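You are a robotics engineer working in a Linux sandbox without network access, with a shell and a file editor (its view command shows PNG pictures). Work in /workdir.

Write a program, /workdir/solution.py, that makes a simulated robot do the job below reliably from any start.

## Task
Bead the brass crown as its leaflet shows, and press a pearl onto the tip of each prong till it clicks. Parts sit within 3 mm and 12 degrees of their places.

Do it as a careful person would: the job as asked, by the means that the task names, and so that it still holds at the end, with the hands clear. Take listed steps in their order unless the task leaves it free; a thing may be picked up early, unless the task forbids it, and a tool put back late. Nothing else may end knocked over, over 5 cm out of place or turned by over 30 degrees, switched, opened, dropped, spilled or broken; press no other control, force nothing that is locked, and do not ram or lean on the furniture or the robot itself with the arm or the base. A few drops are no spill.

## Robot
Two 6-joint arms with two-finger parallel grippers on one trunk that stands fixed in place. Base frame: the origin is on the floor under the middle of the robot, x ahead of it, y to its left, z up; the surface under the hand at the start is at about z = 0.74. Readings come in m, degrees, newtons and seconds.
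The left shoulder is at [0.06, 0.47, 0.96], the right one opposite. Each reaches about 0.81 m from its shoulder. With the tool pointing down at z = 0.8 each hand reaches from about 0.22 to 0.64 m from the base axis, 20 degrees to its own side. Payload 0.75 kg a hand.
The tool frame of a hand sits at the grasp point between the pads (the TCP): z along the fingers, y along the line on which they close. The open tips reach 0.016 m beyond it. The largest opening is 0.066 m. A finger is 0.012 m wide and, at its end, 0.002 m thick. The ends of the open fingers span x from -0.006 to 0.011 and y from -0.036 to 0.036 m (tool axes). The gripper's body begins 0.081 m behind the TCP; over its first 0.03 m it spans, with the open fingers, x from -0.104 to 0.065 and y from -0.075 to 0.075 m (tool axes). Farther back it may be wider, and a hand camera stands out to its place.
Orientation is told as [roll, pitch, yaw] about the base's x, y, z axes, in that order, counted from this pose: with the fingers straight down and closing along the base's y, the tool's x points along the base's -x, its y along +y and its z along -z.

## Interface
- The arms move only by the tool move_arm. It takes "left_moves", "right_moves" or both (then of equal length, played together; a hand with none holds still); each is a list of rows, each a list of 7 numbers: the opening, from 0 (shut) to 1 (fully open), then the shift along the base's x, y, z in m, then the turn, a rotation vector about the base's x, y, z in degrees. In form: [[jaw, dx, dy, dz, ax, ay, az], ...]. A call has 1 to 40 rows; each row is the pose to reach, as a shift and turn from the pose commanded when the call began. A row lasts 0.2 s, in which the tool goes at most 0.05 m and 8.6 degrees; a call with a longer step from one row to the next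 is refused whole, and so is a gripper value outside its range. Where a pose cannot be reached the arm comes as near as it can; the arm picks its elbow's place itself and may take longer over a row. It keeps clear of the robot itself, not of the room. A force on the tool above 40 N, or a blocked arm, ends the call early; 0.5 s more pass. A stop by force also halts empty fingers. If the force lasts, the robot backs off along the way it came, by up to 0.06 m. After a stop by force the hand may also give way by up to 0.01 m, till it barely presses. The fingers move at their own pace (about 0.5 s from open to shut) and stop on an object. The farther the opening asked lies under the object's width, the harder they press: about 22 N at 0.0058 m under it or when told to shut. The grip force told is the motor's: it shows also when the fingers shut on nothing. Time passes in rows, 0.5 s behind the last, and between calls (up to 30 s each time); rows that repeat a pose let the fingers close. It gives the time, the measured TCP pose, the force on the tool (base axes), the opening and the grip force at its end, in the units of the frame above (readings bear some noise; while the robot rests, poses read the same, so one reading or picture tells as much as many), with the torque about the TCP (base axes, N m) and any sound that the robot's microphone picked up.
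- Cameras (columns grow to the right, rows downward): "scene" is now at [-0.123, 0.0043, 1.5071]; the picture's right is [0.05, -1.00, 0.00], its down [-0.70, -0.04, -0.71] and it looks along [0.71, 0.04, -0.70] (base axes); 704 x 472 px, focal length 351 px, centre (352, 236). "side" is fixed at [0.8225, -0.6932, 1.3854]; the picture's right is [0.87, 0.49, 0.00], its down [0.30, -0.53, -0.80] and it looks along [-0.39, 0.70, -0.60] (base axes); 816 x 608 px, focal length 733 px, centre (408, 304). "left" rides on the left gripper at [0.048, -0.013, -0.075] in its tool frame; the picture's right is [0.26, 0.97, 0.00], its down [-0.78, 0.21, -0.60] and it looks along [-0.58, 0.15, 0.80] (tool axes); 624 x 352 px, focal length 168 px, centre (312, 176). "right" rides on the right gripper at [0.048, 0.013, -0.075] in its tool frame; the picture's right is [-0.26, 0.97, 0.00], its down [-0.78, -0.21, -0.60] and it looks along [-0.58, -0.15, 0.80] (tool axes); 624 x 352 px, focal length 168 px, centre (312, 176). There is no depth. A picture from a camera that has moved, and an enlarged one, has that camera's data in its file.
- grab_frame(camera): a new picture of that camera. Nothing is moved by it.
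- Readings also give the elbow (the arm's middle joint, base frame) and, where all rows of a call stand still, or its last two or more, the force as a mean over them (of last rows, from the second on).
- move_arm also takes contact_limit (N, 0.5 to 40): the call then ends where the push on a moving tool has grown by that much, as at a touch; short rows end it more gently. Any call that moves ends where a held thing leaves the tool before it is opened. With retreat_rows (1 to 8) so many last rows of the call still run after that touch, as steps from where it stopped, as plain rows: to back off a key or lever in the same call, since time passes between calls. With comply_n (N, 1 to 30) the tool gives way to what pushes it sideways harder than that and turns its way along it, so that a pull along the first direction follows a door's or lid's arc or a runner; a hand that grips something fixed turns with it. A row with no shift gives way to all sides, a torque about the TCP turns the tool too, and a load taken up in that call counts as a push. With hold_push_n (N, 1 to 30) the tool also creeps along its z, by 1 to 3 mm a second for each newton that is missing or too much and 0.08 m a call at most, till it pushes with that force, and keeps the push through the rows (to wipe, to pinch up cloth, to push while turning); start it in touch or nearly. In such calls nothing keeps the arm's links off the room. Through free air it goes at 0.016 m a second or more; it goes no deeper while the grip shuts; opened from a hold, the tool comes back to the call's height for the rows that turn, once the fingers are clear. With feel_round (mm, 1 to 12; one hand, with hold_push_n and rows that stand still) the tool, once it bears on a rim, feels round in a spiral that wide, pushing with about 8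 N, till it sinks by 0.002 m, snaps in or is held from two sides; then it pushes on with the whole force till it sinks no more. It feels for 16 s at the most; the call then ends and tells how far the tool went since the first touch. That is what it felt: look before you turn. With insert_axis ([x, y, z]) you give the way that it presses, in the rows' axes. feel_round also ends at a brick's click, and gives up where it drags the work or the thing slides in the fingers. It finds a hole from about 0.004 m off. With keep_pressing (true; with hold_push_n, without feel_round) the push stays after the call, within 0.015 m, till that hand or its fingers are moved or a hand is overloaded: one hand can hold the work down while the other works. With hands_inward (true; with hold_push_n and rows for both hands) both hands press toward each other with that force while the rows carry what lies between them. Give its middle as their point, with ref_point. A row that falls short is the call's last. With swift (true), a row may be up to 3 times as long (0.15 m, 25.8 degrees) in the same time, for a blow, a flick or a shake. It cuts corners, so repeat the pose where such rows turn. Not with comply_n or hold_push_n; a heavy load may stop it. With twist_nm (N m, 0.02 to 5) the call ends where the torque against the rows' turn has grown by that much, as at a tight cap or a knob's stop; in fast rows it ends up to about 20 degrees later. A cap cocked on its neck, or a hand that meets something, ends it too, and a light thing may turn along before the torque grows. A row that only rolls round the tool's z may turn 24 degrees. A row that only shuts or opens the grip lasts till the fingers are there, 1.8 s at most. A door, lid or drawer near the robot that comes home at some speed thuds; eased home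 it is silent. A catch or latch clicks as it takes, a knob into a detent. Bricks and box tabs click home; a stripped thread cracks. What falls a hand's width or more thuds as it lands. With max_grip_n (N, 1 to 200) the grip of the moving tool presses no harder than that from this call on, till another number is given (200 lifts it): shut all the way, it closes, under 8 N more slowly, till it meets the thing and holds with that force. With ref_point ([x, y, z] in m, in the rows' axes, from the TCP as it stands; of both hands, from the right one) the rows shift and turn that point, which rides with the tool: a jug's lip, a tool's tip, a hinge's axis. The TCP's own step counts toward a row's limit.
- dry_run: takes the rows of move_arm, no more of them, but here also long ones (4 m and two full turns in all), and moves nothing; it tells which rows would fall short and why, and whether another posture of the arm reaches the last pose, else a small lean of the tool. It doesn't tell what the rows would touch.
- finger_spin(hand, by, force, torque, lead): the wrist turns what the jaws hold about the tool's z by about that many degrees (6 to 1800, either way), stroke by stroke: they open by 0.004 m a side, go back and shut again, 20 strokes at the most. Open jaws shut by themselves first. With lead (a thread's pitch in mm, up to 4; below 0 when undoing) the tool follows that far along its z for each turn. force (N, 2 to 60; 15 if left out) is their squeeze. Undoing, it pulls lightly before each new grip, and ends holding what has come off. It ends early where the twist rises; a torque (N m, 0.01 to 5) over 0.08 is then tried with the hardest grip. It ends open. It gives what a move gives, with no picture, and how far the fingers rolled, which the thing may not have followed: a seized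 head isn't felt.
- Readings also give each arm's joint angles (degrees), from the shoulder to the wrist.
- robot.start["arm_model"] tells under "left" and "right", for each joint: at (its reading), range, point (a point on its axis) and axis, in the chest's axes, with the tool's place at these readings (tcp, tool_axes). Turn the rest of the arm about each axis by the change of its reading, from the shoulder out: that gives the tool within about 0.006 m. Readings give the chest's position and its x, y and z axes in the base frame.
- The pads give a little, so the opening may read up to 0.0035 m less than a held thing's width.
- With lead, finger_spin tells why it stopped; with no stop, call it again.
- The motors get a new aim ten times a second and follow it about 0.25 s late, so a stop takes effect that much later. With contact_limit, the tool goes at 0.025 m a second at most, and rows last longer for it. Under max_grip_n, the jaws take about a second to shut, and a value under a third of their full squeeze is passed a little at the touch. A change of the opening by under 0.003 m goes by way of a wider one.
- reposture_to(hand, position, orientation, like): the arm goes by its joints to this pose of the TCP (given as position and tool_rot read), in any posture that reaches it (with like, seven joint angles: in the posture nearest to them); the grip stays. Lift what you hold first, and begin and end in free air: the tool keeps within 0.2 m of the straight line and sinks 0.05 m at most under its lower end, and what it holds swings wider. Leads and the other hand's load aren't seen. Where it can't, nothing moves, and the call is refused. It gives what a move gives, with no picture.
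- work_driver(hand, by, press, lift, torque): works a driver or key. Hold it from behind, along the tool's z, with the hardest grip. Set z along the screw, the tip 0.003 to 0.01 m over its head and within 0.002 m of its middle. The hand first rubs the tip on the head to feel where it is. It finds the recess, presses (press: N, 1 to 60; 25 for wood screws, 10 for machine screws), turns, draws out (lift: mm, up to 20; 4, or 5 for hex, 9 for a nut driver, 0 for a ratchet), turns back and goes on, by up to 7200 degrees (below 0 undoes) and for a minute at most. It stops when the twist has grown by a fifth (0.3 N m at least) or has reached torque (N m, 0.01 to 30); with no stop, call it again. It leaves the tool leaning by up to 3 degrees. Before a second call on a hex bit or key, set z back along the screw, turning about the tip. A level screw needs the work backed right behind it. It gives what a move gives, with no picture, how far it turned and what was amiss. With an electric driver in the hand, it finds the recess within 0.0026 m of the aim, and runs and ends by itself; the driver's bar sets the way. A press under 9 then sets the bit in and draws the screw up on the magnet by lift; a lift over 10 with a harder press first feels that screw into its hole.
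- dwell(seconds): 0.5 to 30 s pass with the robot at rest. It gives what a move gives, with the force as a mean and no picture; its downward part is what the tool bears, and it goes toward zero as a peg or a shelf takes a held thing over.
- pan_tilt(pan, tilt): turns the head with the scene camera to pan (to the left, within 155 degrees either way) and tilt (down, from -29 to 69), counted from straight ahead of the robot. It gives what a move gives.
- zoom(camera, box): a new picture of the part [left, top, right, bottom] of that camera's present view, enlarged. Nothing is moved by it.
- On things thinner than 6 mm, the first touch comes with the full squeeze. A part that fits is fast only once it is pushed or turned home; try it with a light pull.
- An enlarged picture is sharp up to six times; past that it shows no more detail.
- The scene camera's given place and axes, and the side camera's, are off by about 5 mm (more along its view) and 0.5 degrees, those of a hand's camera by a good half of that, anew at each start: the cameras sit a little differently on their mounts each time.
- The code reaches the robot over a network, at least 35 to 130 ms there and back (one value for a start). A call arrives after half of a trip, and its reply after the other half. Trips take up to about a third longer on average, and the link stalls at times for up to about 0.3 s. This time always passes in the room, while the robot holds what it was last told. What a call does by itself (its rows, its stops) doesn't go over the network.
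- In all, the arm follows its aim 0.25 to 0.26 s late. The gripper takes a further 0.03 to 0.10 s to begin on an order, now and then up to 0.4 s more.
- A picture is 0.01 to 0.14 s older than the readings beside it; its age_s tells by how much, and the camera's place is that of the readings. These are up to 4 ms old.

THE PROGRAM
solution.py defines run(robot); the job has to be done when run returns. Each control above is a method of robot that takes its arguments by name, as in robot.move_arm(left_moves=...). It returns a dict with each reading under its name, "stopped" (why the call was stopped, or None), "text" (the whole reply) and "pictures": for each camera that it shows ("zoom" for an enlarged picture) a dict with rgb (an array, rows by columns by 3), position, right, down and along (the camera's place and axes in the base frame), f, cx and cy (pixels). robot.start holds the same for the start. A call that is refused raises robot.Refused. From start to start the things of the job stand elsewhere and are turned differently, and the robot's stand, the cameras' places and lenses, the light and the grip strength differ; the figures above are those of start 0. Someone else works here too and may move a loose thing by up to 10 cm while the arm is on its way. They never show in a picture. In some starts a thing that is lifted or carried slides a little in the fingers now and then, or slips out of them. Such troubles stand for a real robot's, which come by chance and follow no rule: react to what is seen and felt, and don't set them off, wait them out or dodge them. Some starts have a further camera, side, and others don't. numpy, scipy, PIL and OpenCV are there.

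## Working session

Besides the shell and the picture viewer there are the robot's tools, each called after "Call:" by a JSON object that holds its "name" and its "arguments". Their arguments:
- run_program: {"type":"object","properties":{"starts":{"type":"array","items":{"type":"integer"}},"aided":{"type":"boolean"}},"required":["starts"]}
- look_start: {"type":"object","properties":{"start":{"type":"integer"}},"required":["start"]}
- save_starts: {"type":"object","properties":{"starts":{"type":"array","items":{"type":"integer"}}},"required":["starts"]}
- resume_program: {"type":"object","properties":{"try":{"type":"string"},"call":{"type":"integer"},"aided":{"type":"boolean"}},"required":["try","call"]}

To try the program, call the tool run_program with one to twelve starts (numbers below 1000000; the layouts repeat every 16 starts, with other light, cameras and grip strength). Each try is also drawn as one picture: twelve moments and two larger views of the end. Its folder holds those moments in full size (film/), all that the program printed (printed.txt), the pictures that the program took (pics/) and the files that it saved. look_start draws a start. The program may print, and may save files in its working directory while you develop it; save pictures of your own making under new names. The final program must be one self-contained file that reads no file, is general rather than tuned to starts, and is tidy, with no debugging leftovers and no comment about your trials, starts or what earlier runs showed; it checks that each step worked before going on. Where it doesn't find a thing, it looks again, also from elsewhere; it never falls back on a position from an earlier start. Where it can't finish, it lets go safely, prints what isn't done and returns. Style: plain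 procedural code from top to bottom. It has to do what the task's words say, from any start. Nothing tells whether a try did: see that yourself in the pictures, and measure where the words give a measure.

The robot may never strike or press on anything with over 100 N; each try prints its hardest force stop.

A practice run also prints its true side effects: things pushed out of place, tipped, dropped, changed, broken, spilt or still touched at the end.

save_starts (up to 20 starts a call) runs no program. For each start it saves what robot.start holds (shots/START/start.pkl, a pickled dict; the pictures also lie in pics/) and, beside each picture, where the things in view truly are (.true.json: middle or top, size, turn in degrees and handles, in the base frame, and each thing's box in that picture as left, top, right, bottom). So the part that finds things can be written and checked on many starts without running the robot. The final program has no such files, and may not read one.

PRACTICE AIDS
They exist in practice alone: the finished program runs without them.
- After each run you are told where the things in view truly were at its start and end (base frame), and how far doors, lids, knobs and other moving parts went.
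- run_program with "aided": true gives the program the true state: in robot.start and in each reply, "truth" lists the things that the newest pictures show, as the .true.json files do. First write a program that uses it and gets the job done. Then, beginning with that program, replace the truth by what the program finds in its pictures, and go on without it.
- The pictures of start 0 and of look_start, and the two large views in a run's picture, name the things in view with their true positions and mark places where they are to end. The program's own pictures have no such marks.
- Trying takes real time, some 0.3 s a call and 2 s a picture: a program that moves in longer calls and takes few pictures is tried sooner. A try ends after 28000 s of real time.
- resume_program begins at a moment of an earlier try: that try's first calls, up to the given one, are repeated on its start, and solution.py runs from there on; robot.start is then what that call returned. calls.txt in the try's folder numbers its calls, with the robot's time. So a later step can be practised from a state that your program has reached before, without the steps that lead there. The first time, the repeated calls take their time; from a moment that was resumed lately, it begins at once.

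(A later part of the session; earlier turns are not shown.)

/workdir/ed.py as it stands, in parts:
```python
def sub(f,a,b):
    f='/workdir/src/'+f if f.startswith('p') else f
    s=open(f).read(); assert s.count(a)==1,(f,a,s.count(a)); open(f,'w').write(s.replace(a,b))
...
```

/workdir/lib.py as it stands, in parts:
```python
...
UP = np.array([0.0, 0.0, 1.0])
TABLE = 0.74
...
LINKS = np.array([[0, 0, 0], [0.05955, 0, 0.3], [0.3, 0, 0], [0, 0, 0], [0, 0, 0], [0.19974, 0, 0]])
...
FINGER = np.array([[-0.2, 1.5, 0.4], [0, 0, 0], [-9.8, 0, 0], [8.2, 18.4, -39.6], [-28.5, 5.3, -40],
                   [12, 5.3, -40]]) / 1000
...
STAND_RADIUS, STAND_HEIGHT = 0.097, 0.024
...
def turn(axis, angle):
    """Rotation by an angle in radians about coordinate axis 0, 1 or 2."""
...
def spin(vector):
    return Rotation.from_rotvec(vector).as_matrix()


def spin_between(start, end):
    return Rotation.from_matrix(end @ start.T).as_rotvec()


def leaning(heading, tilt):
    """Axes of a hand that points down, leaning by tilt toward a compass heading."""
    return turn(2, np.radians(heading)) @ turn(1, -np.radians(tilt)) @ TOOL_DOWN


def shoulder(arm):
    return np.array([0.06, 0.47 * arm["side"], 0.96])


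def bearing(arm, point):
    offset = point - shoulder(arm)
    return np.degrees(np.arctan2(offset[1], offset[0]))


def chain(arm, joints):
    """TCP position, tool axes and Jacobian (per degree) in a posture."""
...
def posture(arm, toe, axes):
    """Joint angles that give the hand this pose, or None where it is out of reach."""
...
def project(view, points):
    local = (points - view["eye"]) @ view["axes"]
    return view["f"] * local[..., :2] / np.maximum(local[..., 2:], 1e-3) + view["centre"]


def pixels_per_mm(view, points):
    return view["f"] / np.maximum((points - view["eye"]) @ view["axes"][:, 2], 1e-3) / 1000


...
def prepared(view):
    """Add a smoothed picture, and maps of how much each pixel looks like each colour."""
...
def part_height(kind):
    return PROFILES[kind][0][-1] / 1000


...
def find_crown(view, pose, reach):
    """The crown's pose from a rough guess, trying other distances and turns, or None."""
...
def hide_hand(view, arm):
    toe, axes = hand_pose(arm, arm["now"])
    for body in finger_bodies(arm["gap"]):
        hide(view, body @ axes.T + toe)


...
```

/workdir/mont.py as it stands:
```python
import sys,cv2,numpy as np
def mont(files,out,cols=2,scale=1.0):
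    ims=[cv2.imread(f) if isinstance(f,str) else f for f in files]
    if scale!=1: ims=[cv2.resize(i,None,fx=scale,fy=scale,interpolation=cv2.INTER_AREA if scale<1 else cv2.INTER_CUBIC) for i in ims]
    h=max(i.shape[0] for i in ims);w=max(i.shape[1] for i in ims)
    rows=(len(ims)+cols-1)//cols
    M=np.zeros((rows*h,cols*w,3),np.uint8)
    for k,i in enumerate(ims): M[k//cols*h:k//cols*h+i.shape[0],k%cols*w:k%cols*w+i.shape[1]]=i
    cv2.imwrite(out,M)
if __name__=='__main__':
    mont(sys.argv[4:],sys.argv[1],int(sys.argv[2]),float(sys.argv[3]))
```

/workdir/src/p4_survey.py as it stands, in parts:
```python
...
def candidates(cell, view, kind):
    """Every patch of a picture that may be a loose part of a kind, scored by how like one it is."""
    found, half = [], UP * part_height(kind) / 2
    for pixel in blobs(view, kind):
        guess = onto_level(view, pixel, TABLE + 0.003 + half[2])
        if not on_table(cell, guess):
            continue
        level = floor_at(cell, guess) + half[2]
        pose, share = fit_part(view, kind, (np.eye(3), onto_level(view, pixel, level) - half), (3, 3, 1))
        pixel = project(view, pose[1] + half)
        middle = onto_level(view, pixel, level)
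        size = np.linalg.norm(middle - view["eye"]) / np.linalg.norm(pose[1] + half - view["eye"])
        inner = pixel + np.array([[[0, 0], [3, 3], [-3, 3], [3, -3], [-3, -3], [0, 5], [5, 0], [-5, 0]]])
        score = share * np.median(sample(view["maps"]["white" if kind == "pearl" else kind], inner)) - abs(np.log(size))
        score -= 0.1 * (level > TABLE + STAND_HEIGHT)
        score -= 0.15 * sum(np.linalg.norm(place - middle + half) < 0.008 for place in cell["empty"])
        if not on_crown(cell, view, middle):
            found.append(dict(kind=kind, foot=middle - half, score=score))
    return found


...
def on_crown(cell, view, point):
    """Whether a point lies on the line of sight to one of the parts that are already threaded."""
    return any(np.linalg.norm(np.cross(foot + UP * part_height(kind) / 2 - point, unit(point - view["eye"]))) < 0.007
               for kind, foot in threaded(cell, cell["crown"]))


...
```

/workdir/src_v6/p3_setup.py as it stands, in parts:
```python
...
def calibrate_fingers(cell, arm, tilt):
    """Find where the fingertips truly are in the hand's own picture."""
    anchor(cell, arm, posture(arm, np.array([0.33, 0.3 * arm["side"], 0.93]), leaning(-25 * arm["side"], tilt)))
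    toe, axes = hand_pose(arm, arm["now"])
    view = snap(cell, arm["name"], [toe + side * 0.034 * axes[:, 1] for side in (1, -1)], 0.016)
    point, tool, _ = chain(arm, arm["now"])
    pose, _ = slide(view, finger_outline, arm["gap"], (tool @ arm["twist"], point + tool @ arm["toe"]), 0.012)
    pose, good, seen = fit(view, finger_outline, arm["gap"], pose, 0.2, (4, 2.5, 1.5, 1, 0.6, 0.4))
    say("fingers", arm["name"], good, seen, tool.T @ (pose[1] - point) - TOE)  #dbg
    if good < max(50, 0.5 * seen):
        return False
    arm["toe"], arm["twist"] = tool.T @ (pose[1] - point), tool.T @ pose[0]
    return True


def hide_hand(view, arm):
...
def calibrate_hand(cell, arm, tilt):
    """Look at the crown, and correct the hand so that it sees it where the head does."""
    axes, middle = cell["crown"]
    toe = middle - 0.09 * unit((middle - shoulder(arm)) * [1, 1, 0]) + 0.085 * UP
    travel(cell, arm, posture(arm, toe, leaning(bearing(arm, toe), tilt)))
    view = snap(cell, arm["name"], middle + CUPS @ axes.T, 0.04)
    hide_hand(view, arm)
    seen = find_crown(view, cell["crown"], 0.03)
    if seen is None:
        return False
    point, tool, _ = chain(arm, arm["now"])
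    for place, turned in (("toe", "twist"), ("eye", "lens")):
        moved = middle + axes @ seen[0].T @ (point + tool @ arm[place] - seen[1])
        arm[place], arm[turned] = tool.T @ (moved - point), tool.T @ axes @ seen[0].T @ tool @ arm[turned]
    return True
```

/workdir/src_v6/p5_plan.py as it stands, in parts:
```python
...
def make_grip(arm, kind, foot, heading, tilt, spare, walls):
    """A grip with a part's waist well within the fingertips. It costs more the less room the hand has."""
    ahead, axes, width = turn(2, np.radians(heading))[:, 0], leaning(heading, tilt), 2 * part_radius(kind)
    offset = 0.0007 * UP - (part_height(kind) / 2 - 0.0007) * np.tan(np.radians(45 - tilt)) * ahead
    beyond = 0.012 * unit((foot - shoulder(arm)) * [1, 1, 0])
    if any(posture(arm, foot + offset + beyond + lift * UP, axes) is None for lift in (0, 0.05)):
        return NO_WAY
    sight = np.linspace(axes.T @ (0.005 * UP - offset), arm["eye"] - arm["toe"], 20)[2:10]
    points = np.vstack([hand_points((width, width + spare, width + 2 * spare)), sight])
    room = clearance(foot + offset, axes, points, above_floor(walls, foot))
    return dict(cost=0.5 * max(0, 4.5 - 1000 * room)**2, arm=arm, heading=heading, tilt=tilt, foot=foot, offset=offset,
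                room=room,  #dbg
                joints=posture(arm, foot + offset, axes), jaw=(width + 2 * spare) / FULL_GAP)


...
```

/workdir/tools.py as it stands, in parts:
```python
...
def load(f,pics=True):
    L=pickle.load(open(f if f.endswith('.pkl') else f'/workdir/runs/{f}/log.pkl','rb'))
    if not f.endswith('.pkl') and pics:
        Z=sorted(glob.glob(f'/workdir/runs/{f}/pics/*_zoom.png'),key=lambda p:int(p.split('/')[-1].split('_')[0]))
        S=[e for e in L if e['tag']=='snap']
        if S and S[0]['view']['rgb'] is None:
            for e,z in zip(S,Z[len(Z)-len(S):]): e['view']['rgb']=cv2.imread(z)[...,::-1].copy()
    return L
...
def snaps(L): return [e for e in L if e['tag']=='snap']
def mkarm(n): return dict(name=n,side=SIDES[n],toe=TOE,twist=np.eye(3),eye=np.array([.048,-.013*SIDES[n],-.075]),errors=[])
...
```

```bash
cd /workdir && cat src/p6_job.py
```

```text
# ---------------------------------------------------------------- picking up and setting down

def locate(view, kind, foot, reach):
    """The foot of an upright part near this place in a hand's picture, or None."""
    pose, _ = slide(view, part_outline, kind, (np.eye(3), foot), reach)
    pose, share = fit_part(view, kind, pose)
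    inner = project(view, pose[1] + 0.6 * part_body(kind) + 0.2 * part_height(kind) * UP)
    likeness = sample(view["maps"]["white" if kind == "pearl" else kind], inner[None]).mean()
    note("locate", kind=kind, guess=foot, foot=pose[1], share=share, likeness=likeness)  #dbg
    return pose[1] if share > 0.25 and likeness > 0.4 else None


def expected_error(cell, arm, place):
    """How far from the head's map this hand will find a place, going by the places it has seen."""
    places, errors = np.array([(cell["stand"], np.zeros(3))] + arm["errors"]).transpose(1, 0, 2)
    weights = 1 / (np.sum((places - place)**2, axis=1) + 0.05**2)**2
    return weights @ errors / weights.sum()


def holding(arm, kind):
    return arm["jaw"] == 0 and abs(arm["gap"] - 2 * part_radius(kind) + 0.001) < 0.004


def reach_for(cell, part, grip):
    """Lead the open fingers around a part by sight. Gives its foot as the hand sees it, or None."""
    arm, kind = grip["arm"], part["kind"]
    foot = part["foot"] + expected_error(cell, arm, part["foot"])
    travel(cell, arm, shifted(arm, grip["joints"], foot - part["foot"] + 0.033 * UP), grip["jaw"])
    for reach in (part.get("doubt", 0.022), 0.008, 0.008, 0.008, 0.008, 0.008):
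        view = snap(cell, arm["name"], foot + UP * part_height(kind) / 2, reach + part_radius(kind) + 0.004)
        hide_hand(view, arm)
        foot = locate(view, kind, foot, reach)
        if foot is None:
            cell["empty"].append(part["foot"])
            return None
        goal, directions = foot + grip["offset"], hand_directions(arm)
        error = goal - toe_of(arm)
        say("see", kind, directions @ error)  #dbg
        if error[2] > -0.008:
            settle(cell, arm, goal, directions, (0.001, 0.0005, 0.0009), tries=4)
            say("before grip", directions @ (goal - toe_of(arm)))  #dbg
            if np.all(np.abs(directions @ (goal - toe_of(arm))) < (0.0022, 0.0017, 0.0022)):
                return foot
        elif np.linalg.norm(error[:2]) > 0.003:
            move(cell, arm, [shifted(arm, arm["now"], error + 0.024 * UP)], pace=0.012)
        else:
            glide(cell, arm, error + 0.002 * UP, 0.005)
    return None


def take_hold(cell, part, grip):
    """Shut the fingers on a part. Gives where its foot lies from the toe, in the hand's axes, or None."""
    arm = grip["arm"]
    foot = reach_for(cell, part, grip)
    if foot is not None:
        arm["errors"].append((part["foot"], foot - part["foot"]))
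        set_jaw(cell, arm, 0, rows=4)
        say("gap", arm["gap"])  #dbg
        if holding(arm, part["kind"]):
            toe, axes = hand_pose(arm, arm["now"])
            cell["parts"] = [other for other in cell["parts"] if other is not part]
            return axes.T @ (foot - toe) * [1, 0, 1]
        set_jaw(cell, arm, grip["jaw"])
    cell["failed"].append((part["foot"], arm["name"], grip["heading"]))
    return None


def held_middle(arm, kind, held):
    toe, axes = hand_pose(arm, arm["now"])
    return toe + axes @ held + UP * part_height(kind) / 2


def let_go(cell, arm, jaw):
    """Open the fingers a little and draw them back the way they point."""
    set_jaw(cell, arm, jaw, rows=4)
    move(cell, arm, [shifted(arm, arm["now"], 0.01 * UP - 0.02 * hand_pose(arm, arm["now"])[1][:, 2])], pace=0.008)


def touch_down(cell, arm):
    """Lower the hand till the ground stops it or what it holds, and ease off."""
    for _ in range(8):
        height, gap = toe_of(arm)[2], arm["gap"]
        glide(cell, arm, -0.006 * UP, 0.002)
        say("lowered", toe_of(arm)[2] - height)  #dbg
        if height - toe_of(arm)[2] < 0.002 or gap - arm["gap"] > 0.004:
            break
    set_jaw(cell, arm, arm["jaw"], rows=2)


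def set_down(cell, part, grip):
    """Carry the held part to a place on the table and leave it there."""
    arm = grip["arm"]
    travel(cell, arm, shifted(arm, grip["joints"], expected_error(cell, arm, grip["foot"]) + 0.012 * UP))
    if holding(arm, part["kind"]):
        touch_down(cell, arm)
    if not holding(arm, part["kind"]):
        return False
    let_go(cell, arm, grip["jaw"])
    cell["parts"].insert(0, dict(part, foot=grip["foot"], relayed=part.get("relayed", 0) + 1))
    return True


def put_aside(cell, plan):
    """Set the held part down on a free spot that the hand reaches at its tilt, or where it came from."""
    walls, part, take = obstacles(cell), plan["part"], plan["take"]
    grips = [best_grip(take["arm"], part["kind"], spot, take["tilt"], walls, (0.005,))
             for spot in free_spots(walls, plan["leave"]["foot"])[:20]]
    set_down(cell, part, cheapest(grips + [dearer(take, 100)]))


def sight_held(cell, arm, kind, held):
    """From a picture, where the held part's foot now lies from the toe and how far its top leans ahead."""
    toe, axes = hand_pose(arm, arm["now"])
    view = snap(cell, arm["name"], held_middle(arm, kind, held), 0.025)
    (_, foot), _ = fit_part(view, kind, (np.eye(3), toe + axes @ held), (3, 1, 0.3))
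    return axes.T @ (foot - toe), 0 if kind == "pearl" else lean_of(view, kind, foot, axes[:, 1])


def slipping(arm, kind, first, held):
    """Whether the held part has crept far on the pads, or near to their front edge."""
    middle = held + hand_pose(arm, arm["now"])[1].T @ UP * part_height(kind) / 2
    return not holding(arm, kind) or np.linalg.norm(held - first) > 0.0045 or middle[0] < -0.01


def draw_off_pin(cell, arm, kind, held):
    """Pull gently upward till the hand bears no load. Gives the part's lean, or None where it slips or stays."""
    first = held = sight_held(cell, arm, kind, held)[0]
    if slipping(arm, kind, first, held):
        return None
    raised = shifted(arm, arm["now"], 0.012 * UP)
    play(cell, arm, [raised + lead(arm, raised, 0)])
    for seconds in [1] * 4 + [2] * 4 + [4] * 8 + [8] * 5 + [15] * 30:
        reply = cell["robot"].dwell(seconds=seconds)
        take_readings(cell, reply)
        held, lean = sight_held(cell, arm, kind, held)
        say("hang", seconds, "h %.1f" % (1000 * (toe_of(arm) - hand_pose(arm, raised)[0])[2] + 12), "F %.1f" % reply[arm["name"] + "_mean force"][2], "slip", held - first, "lean", lean, "gap", arm["gap"])  #dbg
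        if slipping(arm, kind, first, held):
            break
        if seconds == 15 and reply[arm["name"] + "_mean force"][2] > -0.3:
            return lean
    return None


def loosen(cell, plan):
    """Draw a part off the pin that it may be caught on, and stand it upright beside it."""
    take, kind = plan["take"], plan["part"]["kind"]
    arm = take["arm"]
    cell["loosened"].append(kind)
    limit_grip(cell, arm, plan["force"])
    held = take_hold(cell, plan["part"], take)
    lean = None if held is None else draw_off_pin(cell, arm, kind, held)
    if lean is not None:
        toe, axes = hand_pose(arm, arm["now"])
        middle, upright = held_middle(arm, kind, held), spin(-np.radians(lean) * (abs(lean) > 6) * axes[:, 1])
        move(cell, arm, [posture_near(arm, arm["now"], middle + upright @ (toe - middle) + 0.003 * UP, upright @ axes)])
        glide(cell, arm, plan["leave"]["foot"] - take["foot"], 0.004)
        say("shifted", lean, sight_held(cell, arm, kind, held))  #dbg
        touch_down(cell, arm)
    let_go(cell, arm, take["jaw"])
    limit_grip(cell, arm, FULL_GRIP)


def return_tray(cell, name):
    """Take a tray that has followed a caught part by its rim, and slide it back to its place."""
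    for _ in range(3):
        survey(cell)
        say("TRAY", cell["trays"][name][1] - cell["homes"][name][1], "%.0f" % np.degrees(yaw_of(cell["homes"][name][0].T @ cell["trays"][name][0])))  #dbg
        plan = plan_return(cell, name) if strayed(cell, name, 0.018, 9) else NO_WAY
        if plan["cost"] == np.inf:
            return
        take, arm = plan["take"], plan["take"]["arm"]
        travel(cell, arm, shifted(arm, take["joints"], expected_error(cell, arm, take["foot"]) + 0.015 * UP), take["jaw"])
        touch_down(cell, arm)
        set_jaw(cell, arm, 0, rows=4)
        say("RIM", take["foot"], "%d %d %.1f" % (take["heading"], take["tilt"], plan["cost"]), arm["gap"], toe_of(arm))  #dbg
        snap(cell, arm["name"], toe_of(arm), 0.05)  #dbg
        if 0.004 < arm["gap"] < 0.012:
            toe, _ = hand_pose(arm, take["joints"])
            move(cell, arm, [shifted(arm, plan["leave"]["joints"], toe_of(arm) - toe)], pace=0.005)
        let_go(cell, arm, take["jaw"])


# ---------------------------------------------------------------- threading

def hide_threaded(cell, view, crown):
    for kind, foot in threaded(cell, crown):
        hide(view, 1.1 * part_body(kind) + foot)


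def sight_prong(cell, arm, load):
    """From one picture, update where the part lies in the hand and where the crown stands."""
    if not holding(arm, load["kind"]):
        return False
    kind, crown = load["kind"], load["crown"]
    toe, axes = hand_pose(arm, arm["now"])
    cups = crown[1] + CUPS[np.abs(np.arange(7) - np.clip(load["prong"], 2, 4)) <= 2] @ crown[0].T
    lens = camera(cell, arm["name"])
    cups = cups[(cups - lens["eye"]) @ lens["axes"][:, 2] > 0.06]
    view = snap(cell, arm["name"], np.vstack([cups - 0.01 * UP, toe]), 0.018)
    (_, foot), share = fit_part(view, kind, (np.eye(3), toe + axes @ load["held"]), (3, 1, 0.3), sizes=(0,))
    note("track", foot=foot, share=share, shift=axes.T @ (foot - toe) - load["held"])  #dbg
    hide_hand(view, arm)
    hide(view, part_body(kind) + foot)
    hide_threaded(cell, view, crown)
    crown = find_crown(view, crown, 0.012)
    if share < 0.28 or crown is None:
        say("NO SIGHT", share, crown is None)  #dbg
        return False
    load.update(held=axes.T @ (foot - toe), crown=crown)
    return True


def from_tip(arm, load):
    """How far the held part's foot is ahead of its prong's tip, beside it and above it."""
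    toe, axes = hand_pose(arm, arm["now"])
    return hand_directions(arm) @ (toe + axes @ load["held"] - prong_tip(load["crown"], load["prong"]))


def line_up(cell, arm, load, ahead):
    """Bring the held part over its prong's tip by sight, so far ahead of it."""
    for _ in range(6):
        if not sight_prong(cell, arm, load):
            return False
        say("over", from_tip(arm, load), "held", load["held"])  #dbg
        error, directions = np.array([ahead, 0, 0.003]) - from_tip(arm, load), hand_directions(arm)
        settled = settle(cell, arm, toe_of(arm) + error @ directions, directions, (0.0005, 0.0005, 0.0012))
        if settled and np.linalg.norm(error) < 0.0025:
            say("aligned", from_tip(arm, load))  #dbg
            return True
    return False


def clicked(cell):
    return "snap" in cell["heard"] or "click" in cell["heard"]


def lower_onto_tip(cell, arm, load):
    """Lower the held part gently. Tells whether the prong's tip is then inside it."""
    for depth in (0.004 if load["kind"] == "pearl" else 0.005, 0.006):
        glide(cell, arm, -UP * (from_tip(arm, load)[2] + depth), 0.002)
        if clicked(cell):
            say("clicked on the way")  #dbg
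            return True
        if not sight_prong(cell, arm, load):
            return False
        offset = from_tip(arm, load)
        say("lowered", offset, "held", load["held"])  #dbg
        if offset[2] > -0.0018 or np.linalg.norm(offset[:2]) > 0.003:
            return False
        if offset[2] < -0.0034:
            return True
    return False


def start_on_prong(cell, arm, load):
    """Get the prong's tip into the held part. After a miss, aim a little nearer or farther."""
    for ahead in (0, -0.001, 0.001, -0.002, 0.002):
        if not line_up(cell, arm, load, ahead):
            break
        if lower_onto_tip(cell, arm, load):
            return True
        glide(cell, arm, UP * (0.006 - from_tip(arm, load)[2]), 0.003)
    glide(cell, arm, 0.012 * UP, 0.003)
    return False


def press_home(cell, arm, load):
    """Lean on the held pearl till it clicks. Swaying the hand straightens one that sits askew."""
    step = np.array([0, 0.2, 0, 0, 0, 0])
    for direction, angle in ((None, 0), (None, 0), (1, 8), (0, 6), (1, 14)):
        if clicked(cell):
            break
        if direction is None:
            play(cell, arm, [arm["aim"] + step * k for k in (1, 2, 2)])
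        else:
            sway(cell, arm, held_middle(arm, "pearl", load["held"]), hand_directions(arm)[direction], angle, 5)
        say("pressed", direction, angle, cell["heard"].strip(), cell["reply"][arm["name"] + "_force"])  #dbg
    set_jaw(cell, arm, 0, rows=2)
    return clicked(cell)


def comes_off(cell, arm, load):
    """Pull lightly at a pearl that gave no click. One that holds to its prong is lowered again."""
    glide(cell, arm, 0.007 * UP, 0.002)
    loose = sight_prong(cell, arm, load) and from_tip(arm, load)[2] > -0.0055
    say("NO CLICK", loose, from_tip(arm, load), load["held"])  #dbg
    glide(cell, arm, (0.014 if loose else -0.005) * UP, 0.002)
    return loose


def thread(cell, kind, grip, held, prong):
    """Put the held part onto a prong: a bead down to its seat, a pearl till it clicks."""
    arm, tip = grip["arm"], prong_tip(cell["crown"], prong)
    load = dict(kind=kind, held=held, prong=prong, crown=cell["crown"])
    travel(cell, arm, shifted(arm, grip["joints"], tip + 0.012 * UP - grip["foot"]))
    cell["heard"] = ""
    if not start_on_prong(cell, arm, load):
        return False
    if kind != "pearl":
        glide(cell, arm, UP * min(grip["foot"][2] - tip[2] - from_tip(arm, load)[2], -0.003), 0.003)
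    elif not press_home(cell, arm, load):
        if comes_off(cell, arm, load):
            return False
        cell["unclicked"].append(prong)
    let_go(cell, arm, grip["jaw"])
    cell["stacks"][prong].append(kind)
    return True


# ---------------------------------------------------------------- the job

def get_ready(cell):
    """Calibrate the cameras and the hands against the crown. Each gets several views to do it from."""
    for arm in cell["arms"].values():
        found = any(calibrate_fingers(cell, arm, tilt) for tilt in (15, 25, 5, 35))
        move(cell, arm, [rest_posture(arm)])
        if not found:
            return False
    if not any(calibrate_head(cell, tilt) for tilt in (48, 42, 54)):
        return False
    survey(cell)
    return all(any(calibrate_hand(cell, cell["arms"][name], tilt) for tilt in (38, 46, 32))
               for name in ("right", "left"))


def inspect_crown(cell):
    """Find the crown anew from the head. Gives the prongs whose top part isn't seen on them."""
    for arm in cell["arms"].values():
        rest(cell, arm)
    for reach in (0.012, 0.12):
        view = snap(cell, "scene", cell["crown"][1], 0.08 + reach)
        hide_threaded(cell, view, cell["crown"])
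        seen = find_crown(view, cell["crown"], reach)
        if seen is not None:
            break
    else:
        return [prong for prong, stack in enumerate(cell["stacks"]) if stack]
    cell["crown"] = turn(2, yaw_of(seen[0])), onto_level(view, project(view, seen[1]), TABLE + CUP_HEIGHT)
    bare = []
    for prong, stack in enumerate(cell["stacks"]):
        for kind in stack[-1:]:
            spots = seat(seen, prong, stack[:-1]) + 0.4 * part_body(kind) + 0.3 * part_height(kind) * UP
            likeness = sample(view["maps"]["white" if kind == "pearl" else kind], project(view, spots)[None]).mean()
            note("inspect", prong=prong, kind=kind, likeness=likeness)  #dbg
            if likeness < 0.3:
                say("NOT SEEN", prong, kind, likeness)  #dbg
                bare.append(prong)
    return bare


def take_stock(cell):
    """Look over the crown and the table. A part that lies about instead of on its prong is wanted again."""
    bare = inspect_crown(cell)
    survey(cell)
    cell["unseen"] = []
    for prong in bare:
        if surplus(cell, cell["parts"], cell["stacks"][prong][-1]) > 0:
            cell["stacks"][prong].pop()
        else:
            cell["unseen"].append(prong)


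def carry_out(cell, plan):
    """Make one planned move. Tells whether the part is surely where it was to go."""
    part, arm = plan["part"], plan["take"]["arm"]
    say("PLAN", arm["name"], part["kind"], part["foot"], plan.get("prong", plan["leave"]["foot"]), "tilt", plan["take"]["tilt"], "room", plan["take"]["room"], plan["leave"]["room"], "pinned %.0f" % plan["take"]["heading"] if "tray" in plan else "")  #dbg
    note("plan", plan={k: ({a: b for a, b in v.items() if a != "arm"} if isinstance(v, dict) else v) for k, v in plan.items()}, hand=arm["name"])  #dbg
    if "tray" in plan:
        loosen(cell, plan)
        return_tray(cell, plan["tray"])
        return False
    held = take_hold(cell, part, plan["take"])
    if held is None:
        return False
    if not glide(cell, arm, 0.016 * UP, 0.005):
        touch_down(cell, arm)
        let_go(cell, arm, plan["take"]["jaw"])
        return False
    if "prong" not in plan:
        return set_down(cell, part, plan["leave"])
    if thread(cell, part["kind"], plan["leave"], held, plan["prong"]):
        return True
    if holding(arm, part["kind"]):
        put_aside(cell, plan)
    return False


def open_places(cell, number):
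    """What the leaflet's step with this number still wants, by prong."""
    return {prong: kind for prong, kind in STEPS[number].items()
            if len(cell["stacks"][prong]) < sum(prong in step for step in STEPS[:number + 1])}


def follow_leaflet(cell):
    """Work through the steps in their order, taking stock after each step and after each doubtful move."""
    doubts = idle = 0
    while doubts <= 12 and idle <= 2:
        number = next((number for number in range(len(STEPS)) if open_places(cell, number)), None)
        if number is None:
            return
        plan = plan_next(cell, open_places(cell, number))
        idle = idle + 1 if plan["cost"] == np.inf else 0
        sure = not idle and carry_out(cell, plan)
        if not sure: say("SETBACK", doubts + 1, plan["cost"], "loosening" * ("tray" in plan))  #dbg
        if not sure or not open_places(cell, number):
            take_stock(cell)
        if not sure and "tray" not in plan:
            doubts += 1
            search_by_hand(cell)


def run(robot):
    cell = dict(robot=robot, arms={name: new_arm(robot.start, name) for name in SIDES},
                stacks=[[] for _ in CUPS], busy=None, heard="", trays={}, homes={},
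                failed=[], empty=[], loosened=[], unseen=[], unclicked=[])
    take_readings(cell, robot.start)
    if get_ready(cell):
        follow_leaflet(cell)
    for arm in cell["arms"].values():
        rest(cell, arm)
    undone = [f"no {kind} on prong {prong + 1}" for number in range(len(STEPS))
              for prong, kind in open_places(cell, number).items()]
    undone += [f"the top part isn't seen on prong {prong + 1}" for prong in cell["unseen"]]
    undone += [f"the pearl on prong {prong + 1} hasn't clicked" for prong in cell["unclicked"]]
    undone += [f"the {name} tray isn't back in its place" for name in cell["trays"] if strayed(cell, name, 0.05, 30)]
    print("Not done: " + "; ".join(undone) if undone else "The crown is beaded and every pearl is pressed home.")
```

```bash
cd /workdir && cat build.py ed.py src/dev.py expcommon.py tools.py; ls runs | tail -30; df -h /workdir | tail -1
```

```text
import sys,glob
# usage: build.py dev|final [extra body]
mode=sys.argv[1]
s=''.join(open(f).read() for f in sorted(glob.glob('/workdir/src/p*.py')))
if mode=='final':
    s=''.join(l for l in s.splitlines(True) if '#dbg' not in l)
    s=s.rstrip('\n')+'\n'
else:
    for f in sys.argv[2:]: s+='\n'+open(f).read()
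    if mode=='dev': s+='\n'+open('/workdir/src/dev.py').read()
    else: s+='\ndef note(*a,**k): pass\ndef say(*a): pass\n'
open('/workdir/'+('lib.py' if mode=='lib' else 'solution.py'),'w').write(s)
def sub(f,a,b):
    f='/workdir/src/'+f if f.startswith('p') else f
    s=open(f).read(); assert s.count(a)==1,(f,a,s.count(a)); open(f,'w').write(s.replace(a,b))
def between(f,a,b,new):
    f='/workdir/src/'+f if f.startswith('p') else f
    s=open(f).read(); i=s.index(a); j=s.index(b,i) if b else len(s); open(f,'w').write(s[:i]+new+s[j:])
import pickle as _pk, time as _tm, traceback as _tb
_LOG = []
def note(tag, **kw): _LOG.append(dict(tag=tag, **kw))
_N = [0]
def say(*a):
    def f(x):
        if isinstance(x, np.ndarray): return '[' + ' '.join('%.1f' % (1000 * v) for v in x) + ']'
        if isinstance(x, (float, np.floating)): return '%.4f' % x
        return str(x)
    s = '%4d ' % _N[0] + ' '.join(map(f, a)); note('say', text=s)
    with open('say.txt', 'a') as h: h.write(s + '\n')
    if a[0] in ('SETBACK', 'NOT SEEN', 'NO CLICK', 'NO SIGHT', 'REFUSED'): print(s)
class _W:
    def __init__(s, r): s._r = r; s.start = r.start; s.Refused = r.Refused; s.n = 0; s.truth = r.start.get('truth')
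    def __getattr__(s, k):
        f = getattr(s._r, k)
        def g(**kw):
            t = _tm.time(); r = f(**kw); s.n += 1; _N[0] = s.n
            if r.get('truth') is not None: s.truth = r['truth']
            d = {a: b for a, b in r.items() if a != 'pictures'}
            d['pictures'] = {a: {x: y for x, y in b.items() if x != 'rgb'} for a, b in (r.get('pictures') or {}).items()}
            _LOG.append(dict(tag='call', n=s.n, name=k, kw=kw, r=d, wall=_tm.time() - t))
            return r
        return g
_run = run
def run(robot):
    np.set_printoptions(suppress=True, precision=4, linewidth=200)
    t = _tm.time()
    try: _run(_W(robot))
    except Exception: print(_tb.format_exc())
    finally: _pk.dump(_LOG, open('log.pkl', 'wb')); print('wall %.0f cpu %.0f' % (_tm.time() - t, _tm.process_time()))

import pickle, glob
STIFFNESS = np.array([43, 265, 227, 10.4, 37, 10.4])
def pushing(arm, joints, force):
    return np.degrees(np.degrees(chain(arm, joints)[2][:3]).T @ force / STIFFNESS)

def tell(cell, tag, arm, toe, name="red"):
    t = [t for t in cell["robot"].truth or [] if t["name"].startswith(name)]
    t = min(t, key=lambda t: np.linalg.norm(np.array(t["centre"]) - toe), default={})
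    say(tag, toe_of(arm) - toe, "gap", arm["gap"], t.get("centre"), "tilt", t.get("tilt"), "yaw", t.get("yaw"), t.get("foot_top_z"), cell.get("F"))

def look(cell, arm, scene=False):
    cell["F"] = cell["reply"].get(arm["name"] + "_force")
    snap(cell, arm["name"], toe_of(arm), 0.035)
    if scene: snap(cell, "scene", cell["trays"]["left"][1], 0.13)

def restore(robot, start):
    cell = pickle.load(open(sorted(glob.glob(f"/workdir/runs/*_start{start}/cell.pkl"))[0], "rb"))
    cell["robot"] = robot
    for k, v in dict(homes=dict(cell["trays"]), empty=[], loosened=[], unseen=[], unclicked=[]).items(): cell.setdefault(k, v)
    return cell

def fresh(robot):
    cell = dict(robot=robot, arms={name: new_arm(robot.start, name) for name in SIDES},
                stacks=[[] for _ in CUPS], busy=None, heard="", trays={}, homes={}, empty=[], loosened=[], failed=[], unseen=[], unclicked=[])
    take_readings(cell, robot.start)
    assert get_ready(cell)
    pickle.dump({k: v for k, v in cell.items() if k not in ("robot", "reply")}, open("cell.pkl", "wb"))
    say("ready")
    return cell
from lib import *
import pickle,json
from mont import mont
np.set_printoptions(suppress=True,precision=4,linewidth=200)
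import glob
class _V(dict):
    pass
def load(f,pics=True):
    L=pickle.load(open(f if f.endswith('.pkl') else f'/workdir/runs/{f}/log.pkl','rb'))
    if not f.endswith('.pkl') and pics:
        Z=sorted(glob.glob(f'/workdir/runs/{f}/pics/*_zoom.png'),key=lambda p:int(p.split('/')[-1].split('_')[0]))
        S=[e for e in L if e['tag']=='snap']
        if S and S[0]['view']['rgb'] is None:
            for e,z in zip(S,Z[len(Z)-len(S):]): e['view']['rgb']=cv2.imread(z)[...,::-1].copy()
    return L
def old(p): return prepared(dict(rgb=p['rgb'],f=p['f'],centre=np.array([p['cx'],p['cy']]),eye=np.array(p['position']),axes=picture_axes(p)))
def draw(view,im=None,k=2):
    if im is None: im=cv2.resize(view['rgb'][...,::-1],None,fx=k,fy=k,interpolation=cv2.INTER_CUBIC)
    d=view.pop('fit',None)
    if d:
        for p in d['pixels']:
            if np.abs(p).max()<5000: cv2.circle(im,tuple((p*k).astype(int)),1,(255,0,0),-1)
        for p,g in zip(d['edges'],d['good']): cv2.circle(im,tuple((p*k).astype(int)),1,(255,0,255) if g else (0,0,0),-1)
    return im
A=['008_start0']+[f'009_start{k}' for k in range(1,9)]+[f'010_start{k}' for k in range(9,16)]
def snaps(L): return [e for e in L if e['tag']=='snap']
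def mkarm(n): return dict(name=n,side=SIDES[n],toe=TOE,twist=np.eye(3),eye=np.array([.048,-.013*SIDES[n],-.075]),errors=[])
def cells():
    out=[]
    for f in ('cells0.pkl','cells1.pkl'):
        for k,c in load(f):
            c.update(failed=[],arms={n:mkarm(n) for n in SIDES},busy=None,stacks=[[] for _ in range(7)]);c.setdefault('crown',(np.eye(3),c['stand']))
            out.append((int(k.split('start')[1]),c))
    return sorted(out,key=lambda x:x[0])
057_start88
057_start91
057_start93
057_start94
057_start95
058_start10
058_start21
058_start42
058_start53
058_start69
058_start74
059_start0
059_start10
059_start16
059_start21
059_start26
059_start53
061_start26
065_start213
065_start248
065_start26
065_start271
066_start213
066_start235
066_start236
066_start240
066_start248
066_start258
066_start266
066_start271
/dev/vda        252G  3.6G   78G   5% /
```

```bash
cd /workdir && cp -r src src_v7 && python3 build.py lib && cat > t53.py <<'E'
from tools import *
import sys,time
for r in sys.argv[1:]:
    L=load(r)
    S=[e for e in snaps(L) if e['name']!='scene']
    sv=[e for e in L if e['tag']=='survey'][0]
    axes,middle=sv['crown']
    n0=[e for e in L if e['tag']=='plan']
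    for e in S[2:5 if '258' in r else 4]:
        view=prepared(dict(e['view'])); arm=e['arm']; hide_hand(view,arm)
        point,tool,_=chain(arm,arm['now'])
        wrist=point-LINKS[5,0]*tool[:,2]
        out=[]
        for axis,angle in ((1,0),(1,5),(1,-5),(0,5),(0,-5)):
            t=spin(np.radians(angle)*tool[:,axis])
            s=find_crown(view,(t@axes,wrist+t@(middle-wrist)),0.03)
            out.append('-' if s is None else '%s %s'%((1000*(s[1]-middle)).round(0),np.degrees(tool.T@spin_between(axes,s[0])).round(1)))
        print(r,e['name'],' | '.join(out))
E
python3 t53.py 066_start258 066_start213 066_start235 066_start236 066_start240 066_start248 066_start266 066_start271
```

```text
066_start258 right - | [-19. -21. -15.] [ 0.9  4.7 -3.5] | - | - | [-19. -21. -14.] [ 0.4  4.2 -3.1]
066_start258 right - | [-18. -20. -18.] [ 0.6  4.6 -3.5] | - | - | -
066_start258 right - | [-19. -21. -13.] [ 1.1  4.6 -3.3] | - | - | -
066_start213 right [-3.  5. -0.] [ 0.4  0.1 -4.2] | - | [-3.  5. -0.] [ 0.4  0.1 -4.2] | [-3.  5. -0.] [ 0.4  0.1 -4.2] | [-3.  5. -0.] [ 0.4  0.1 -4.2]
066_start213 left [ 2.  3. -6.] [ 0.1  0.8 -0. ] | [ 2.  3. -6.] [ 0.1  0.8 -0. ] | - | [ 2.  3. -6.] [ 0.1  0.8 -0. ] | [ 2.  3. -6.] [ 0.1  0.8 -0. ]
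066_start235 right [ 7.  5. -6.] [-0.4  1.8  3.1] | - | [ 7.  5. -6.] [-0.4  1.8  3.1] | [ 7.  5. -6.] [-0.4  1.8  3.1] | [ 7.  5. -6.] [-0.4  1.8  3.1]
066_start235 left [ 6. 18. -2.] [ 1.   1.3 -5.2] | [ 6. 18. -2.] [ 1.   1.4 -5.2] | - | - | [ 6. 18. -2.] [ 1.   1.3 -5.2]
066_start236 right [10.  1.  5.] [-0.  -1.6  2.8] | - | [10.  1.  5.] [-0.  -1.6  2.8] | [10.  1.  5.] [-0.  -1.6  2.8] | [10.  1.  5.] [-0.1 -1.6  2.8]
066_start236 left [ 13. -12.   2.] [-0.8 -1.   0.6] | - | [ 13. -12.   2.] [-0.8 -1.   0.6] | [ 13. -12.   2.] [-0.7 -1.   0.6] | [ 13. -12.   2.] [-0.8 -1.   0.6]
066_start240 right [3. 0. 6.] [ 0.1 -1.  -2.1] | [3. 0. 6.] [ 0.1 -1.  -2.1] | [3. 0. 6.] [ 0.1 -1.  -2.1] | [3. 0. 6.] [ 0.1 -1.  -2.1] | [3. 0. 6.] [ 0.1 -1.  -2.1]
066_start240 left [ 0. -1. -2.] [-0.1  1.8 -1.8] | - | [ 0. -1. -2.] [-0.1  1.8 -1.8] | [ 0. -1. -2.] [-0.   1.8 -1.8] | [ 0. -1. -2.] [-0.1  1.8 -1.8]
066_start248 right [ -1. -18. -11.] [0.7 3.5 0.2] | [ -1. -18. -11.] [0.7 3.5 0.2] | - | [ -1. -18. -11.] [0.7 3.5 0.2] | -
066_start248 left [ -1.  12. -10.] [ 0.6  3.5 -2.6] | [ -1.  12. -10.] [ 0.6  3.5 -2.6] | - | - | [ -1.  12. -10.] [ 0.5  3.6 -2.6]
066_start266 right [  9. -14.   0.] [-0.9  1.   1.4] | - | [  9. -14.   0.] [-0.9  1.   1.4] | [  9. -14.   0.] [-0.9  1.1  1.5] | -
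066_start266 left [  9.   6. -11.] [-0.3  2.2 -0.5] | - | [  9.   6. -11.] [-0.3  2.2 -0.5] | - | [  9.   6. -11.] [-0.3  2.2 -0.5]
066_start271 right [-7. -0. -4.] [-0.   1.2  2.2] | [-7. -0. -4.] [-0.   1.2  2.2] | - | [-7. -0. -4.] [-0.   1.2  2.2] | [-7. -0. -4.] [-0.   1.2  2.2]
066_start271 left [-9. 11. -3.] [ 0.7  0.9 -2.4] | [-9. 11. -3.] [ 0.7  0.9 -2.4] | - | [-9. 11. -3.] [ 0.7  0.9 -2.4] | [-9. 11. -3.] [ 0.7  0.9 -2.4]
```

```bash
cd /workdir && cat > t54.py <<'E'
from tools import *
import sys
rows=[]
for r in sorted(glob.glob('runs/05[5-9]_*')+glob.glob('runs/066_*')):
    try: L=load(r[5:],pics=False)
    except Exception as x: continue
    first=False
    for e in L:
        if e['tag']=='plan': first=True; pl=e
        if e['tag']=='snap': v=e['view']
        if e['tag']=='locate' and first:
            first=False
            d=(e['foot']-e['guess'])
            # lateral error at guess depth
            g=project(v,e['guess']); f=project(v,e['foot']); s=pixels_per_mm(v,e['guess'])
            rows.append((np.abs((f-g)/s).max(),1000*np.linalg.norm(d),r[5:],e['kind'],round(float(e['share']),2),round(float(e['likeness']),2),pl['hand'],pl['plan']['part']['foot'].round(3)))
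print(len(rows),np.percentile([r[0] for r in rows],[50,90,99,100]),np.percentile([r[1] for r in rows],[50,90,99,100]))
for r in sorted(rows,key=lambda r:-r[0])[:14]: print('%.1f %.1f'%r[:2],*r[2:])
E
python3 t54.py
```

```text
400 [ 2.5888  7.584  22.1566 25.5788] [ 3.3397  9.0812 28.0329 40.624 ]
25.6 40.6 066_start240 green 0.2 0.93 left [0.598 0.355 0.74 ]
23.9 28.0 057_start86 yellow 0.03 0.0 left [0.42  0.185 0.74 ]
23.4 28.4 057_start87 green 0.01 0.0 left [0.448 0.122 0.74 ]
22.4 33.0 066_start235 green 0.2 0.54 left [0.538 0.136 0.746]
22.2 30.9 057_start91 blue 0.02 0.21 left [0.564 0.355 0.74 ]
20.2 23.0 057_start82 pearl 0.56 1.0 right [ 0.428 -0.159  0.74 ]
19.9 21.0 066_start248 pearl 0.79 1.0 right [ 0.505 -0.338  0.746]
17.1 20.9 066_start236 red 0.55 0.95 left [0.51  0.28  0.746]
16.6 18.4 066_start235 yellow 0.42 0.88 left [0.525 0.074 0.74 ]
15.5 22.7 057_start82 pearl 0.06 1.0 right [ 0.428 -0.159  0.74 ]
13.6 14.4 057_start91 yellow 0.46 0.98 left [0.536 0.08  0.74 ]
13.6 17.0 055_start42 red 0.54 0.94 left [0.611 0.269 0.746]
13.2 17.0 066_start271 green 0.5 0.97 left [0.653 0.374 0.74 ]
12.3 12.3 057_start86 pearl 0.66 1.0 right [ 0.438 -0.443  0.74 ]
```

```bash
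cd /workdir && cat > t55.py <<'E'
from tools import *
import sys
for r in sorted(glob.glob('runs/066_*')):
    L=load(r[5:],pics=False)
    first=False
    for e in L:
        if e['tag']=='plan': first=True; pl=e
        if e['tag']=='snap': v=e['view']; tr=e['truth']
        if e['tag']=='locate' and first:
            first=False
            d=(e['foot']-e['guess'])
            if np.linalg.norm(d)>0.011:
                pf=pl['plan']['part']['foot']
                T=[t for t in tr or [] if e['kind'] in t['name']]
                t=min(T,key=lambda t:np.linalg.norm(np.array(t['centre'])-pf),default=None)
                print(r[5:],e['kind'],pl['hand'],pf.round(3),'guess',(1000*(e['guess']-pf)).round(0),'found',(1000*(e['foot']-pf)).round(0),'%.2f'%e['share'],'true',None if t is None else (1000*(np.array(t['centre'])-pf))[:2].round(0),'head %.0f'%(pl['plan']['take']['heading']-bearing(mkarm(pl['hand']),pf)))
E
python3 t55.py; grep -n -A3 "428.* -15" runs/057_start82/say.txt | head -30
```

```text
066_start235 green left [0.538 0.136 0.746] guess [ 4. -0. -0.] found [ 9. 23. 22.] 0.20 true [-21.  -7.] head 0
066_start235 yellow left [0.525 0.074 0.74 ] guess [ 7. -2. -1.] found [-10.   3.   5.] 0.42 true [5. 6.] head -48
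066_start236 red left [0.51  0.28  0.746] guess [-4. -9.  0.] found [ 9.  6. -6.] 0.55 true [ 8. -6.] head -80
066_start240 green left [0.598 0.355 0.74 ] guess [0. 0. 0.] found [ 37. -14.  11.] 0.20 true [43. 46.] head 0
066_start248 blue left [0.571 0.387 0.74 ] guess [7. 5. 0.] found [ 7. -7.  2.] 0.51 true [ 1. -2.] head 0
066_start248 pearl right [ 0.505 -0.338  0.746] guess [ 0. -1.  0.] found [-17.   7.   9.] 0.79 true [-7. -3.] head 72
066_start271 blue left [0.477 0.418 0.74 ] guess [0. 0. 0.] found [ 9. 10. -2.] 0.51 true [-3.  6.] head 0
066_start271 blue left [0.632 0.197 0.746] guess [ 6. 12. -3.] found [ 4.  0. -3.] 0.51 true [-5.  4.] head 0
066_start271 green left [0.653 0.374 0.74 ] guess [ 6.  9. -2.] found [-1. -5.  4.] 0.50 true [-3.  4.] head -64
```

```bash
cd /workdir && cat > e1.py <<'E'
from ed import *
sub('p3_setup.py','''    seen = find_crown(view, cell["crown"], 0.03)
    if seen is None:
        return False
    point, tool, _ = chain(arm, arm["now"])
''','''    point, tool, _ = chain(arm, arm["now"])
    wrist = point - LINKS[5, 0] * tool[:, 2]
    for axis, angle in ((1, 0), (1, 5), (1, -5), (0, 5), (0, -5), (1, 9), (1, -9)):
        bent = spin(np.radians(angle) * tool[:, axis])
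        seen = find_crown(view, (bent @ axes, wrist + bent @ (middle - wrist)), 0.03)
        if seen is not None:
            break
    else:
        return False
''')
sub('p4_survey.py','''        score -= 0.1 * (level > TABLE + STAND_HEIGHT)
        score -= 0.15 * sum(np.linalg.norm(place - middle + half) < 0.008 for place in cell["empty"])
        if not on_crown(cell, view, middle):
            found.append(dict(kind=kind, foot=middle - half, score=score))
''','''        misses = sum(np.linalg.norm(place - middle + half) < 0.008 for place in cell["empty"])
        score -= 0.1 * (level > TABLE + STAND_HEIGHT) + 0.15 * misses
        if not on_crown(cell, view, middle):
            found.append(dict(kind=kind, foot=middle - half, score=score, doubt=0.035 if misses else 0.022))
''')
sub('p6_job.py','part.get("doubt", 0.022)','part["doubt"]')
sub('p6_job.py','(0, -0.001, 0.001, -0.002, 0.002)','(0, -0.0012, 0.0012)')
sub('p5_plan.py','''    offset = 0.0007 * UP - (part_height(kind) / 2 - 0.0007) * np.tan(np.radians(45 - tilt)) * ahead
''','''    corner = 0.0007 * UP - (part_height(kind) / 2 - 0.0007) * np.tan(np.radians(np.copysign(45, tilt) - tilt)) * ahead
    offset = corner - axes @ FINGER[2 if tilt < 0 else 1]
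''')
E
python3 e1.py; python3 build.py lib; cat > t56.py <<'E'
from tools import *
L=load('066_start213')
S=[e for e in snaps(L) if e['name']!='scene' and e['truth']]
ims=[]
for e in S:
    T=[t for t in e['truth'] if 'pearl' in t['name'] and t.get('tilt',0)>40]
    if T:
        if not ims: print(T[0])
        ims.append(e)
print(len(ims),[e['n'] for e in ims])
arm=mkarm('left')
for d in (0.3,0.35,0.4,0.45,0.5,0.55):
    spot=shoulder(arm)*[1,1,0]+d*turn(2,-0.7)[:,0]+TABLE*UP
    print(d,[(t,[o for o in range(0,181,15) if all(posture(arm,spot+l*UP,leaning(bearing(arm,spot)+o,t)) is not None for l in (0,.05))]) for t in (-30,46)])
E
python3 t56.py; cat mont.py
```

```text
{'name': 'pearl', 'centre': [0.415, -0.059, 0.747], 'size': [0.016, 0.016, 0.014], 'yaw': 60.0, 'tilt': 76, 'foot_top_z': [0.736, 0.759]}
214 [402, 404, 409, 411, 417, 423, 425, 427, 432, 434, 436, 443, 445, 447, 454, 457, 459, 467, 482, 484, 490, 495, 498, 505, 507, 511, 513, 515, 517, 521, 523, 525, 534, 538, 540, 549, 551, 553, 561, 563, 578, 580, 585, 590, 592, 594, 598, 601, 603, 609, 611, 614, 618, 620, 624, 630, 645, 647, 651, 655, 660, 662, 668, 670, 672, 679, 681, 689, 697, 699, 706, 721, 723, 728, 733, 735, 737, 739, 741, 743, 752, 756, 758, 767, 774, 776, 778, 787, 792, 799, 814, 816, 820, 827, 829, 831, 836, 838, 847, 856, 861, 864, 866, 870, 879, 883, 885, 894, 903, 909, 925, 927, 932, 941, 946, 948, 954, 956, 962, 964, 966, 970, 979, 984, 986, 988, 994, 996, 1011, 1013, 1019, 1024, 1026, 1028, 1037, 1041, 1043, 1047, 1049, 1052, 1054, 1056, 1063, 1072, 1081, 1088, 1103, 1105, 1112, 1115, 1124, 1129, 1132, 1134, 1137, 1139, 1141, 1144, 1146, 1153, 1155, 1157, 1165, 1167, 1182, 1184, 1189, 1198, 1203, 1205, 1207, 1212, 1217, 1219, 1223, 1225, 1229, 1231, 1233, 1242, 1246, 1261, 1263, 1267,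 1274, 1279, 1281, 1287, 1291, 1293, 1300, 1302, 1304, 1313, 1318, 1320, 1323, 1325, 1340, 1342, 1346, 1352, 1354, 1356, 1361, 1363, 1372, 1375, 1377, 1383, 1385, 1387, 1392, 1396]
0.3 [(-30, [0, 15, 30, 45, 60, 75, 90, 105, 120, 135, 150]), (46, [0, 15, 30, 45, 60, 75, 90, 105, 120, 135, 150])]
0.35 [(-30, [0, 15, 30, 45, 60, 75, 90, 105, 120, 135, 150, 165]), (46, [0, 15, 30, 45, 60, 75, 90, 105, 120, 135, 150])]
0.4 [(-30, [0, 15, 30, 45, 60, 75, 90, 105, 120, 135, 150, 165]), (46, [0, 15, 30, 45, 60, 75, 90, 105, 120, 135, 150])]
0.45 [(-30, [0, 15, 30, 45, 60, 75, 90, 105, 120, 135, 150, 165]), (46, [0, 15, 30, 45, 60, 75, 90, 105, 120, 135])]
0.5 [(-30, [60, 75, 90, 105, 120, 135, 150, 165]), (46, [0, 15, 30, 45, 60, 75, 90, 105])]
0.55 [(-30, [90, 105, 120, 135, 150, 165]), (46, [0, 15, 30, 45, 60, 75, 90])]
import sys,cv2,numpy as np
def mont(files,out,cols=2,scale=1.0):
    ims=[cv2.imread(f) if isinstance(f,str) else f for f in files]
    if scale!=1: ims=[cv2.resize(i,None,fx=scale,fy=scale,interpolation=cv2.INTER_AREA if scale<1 else cv2.INTER_CUBIC) for i in ims]
    h=max(i.shape[0] for i in ims);w=max(i.shape[1] for i in ims)
    rows=(len(ims)+cols-1)//cols
    M=np.zeros((rows*h,cols*w,3),np.uint8)
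    for k,i in enumerate(ims): M[k//cols*h:k//cols*h+i.shape[0],k%cols*w:k%cols*w+i.shape[1]]=i
    cv2.imwrite(out,M)
if __name__=='__main__':
    mont(sys.argv[4:],sys.argv[1],int(sys.argv[2]),float(sys.argv[3]))
```

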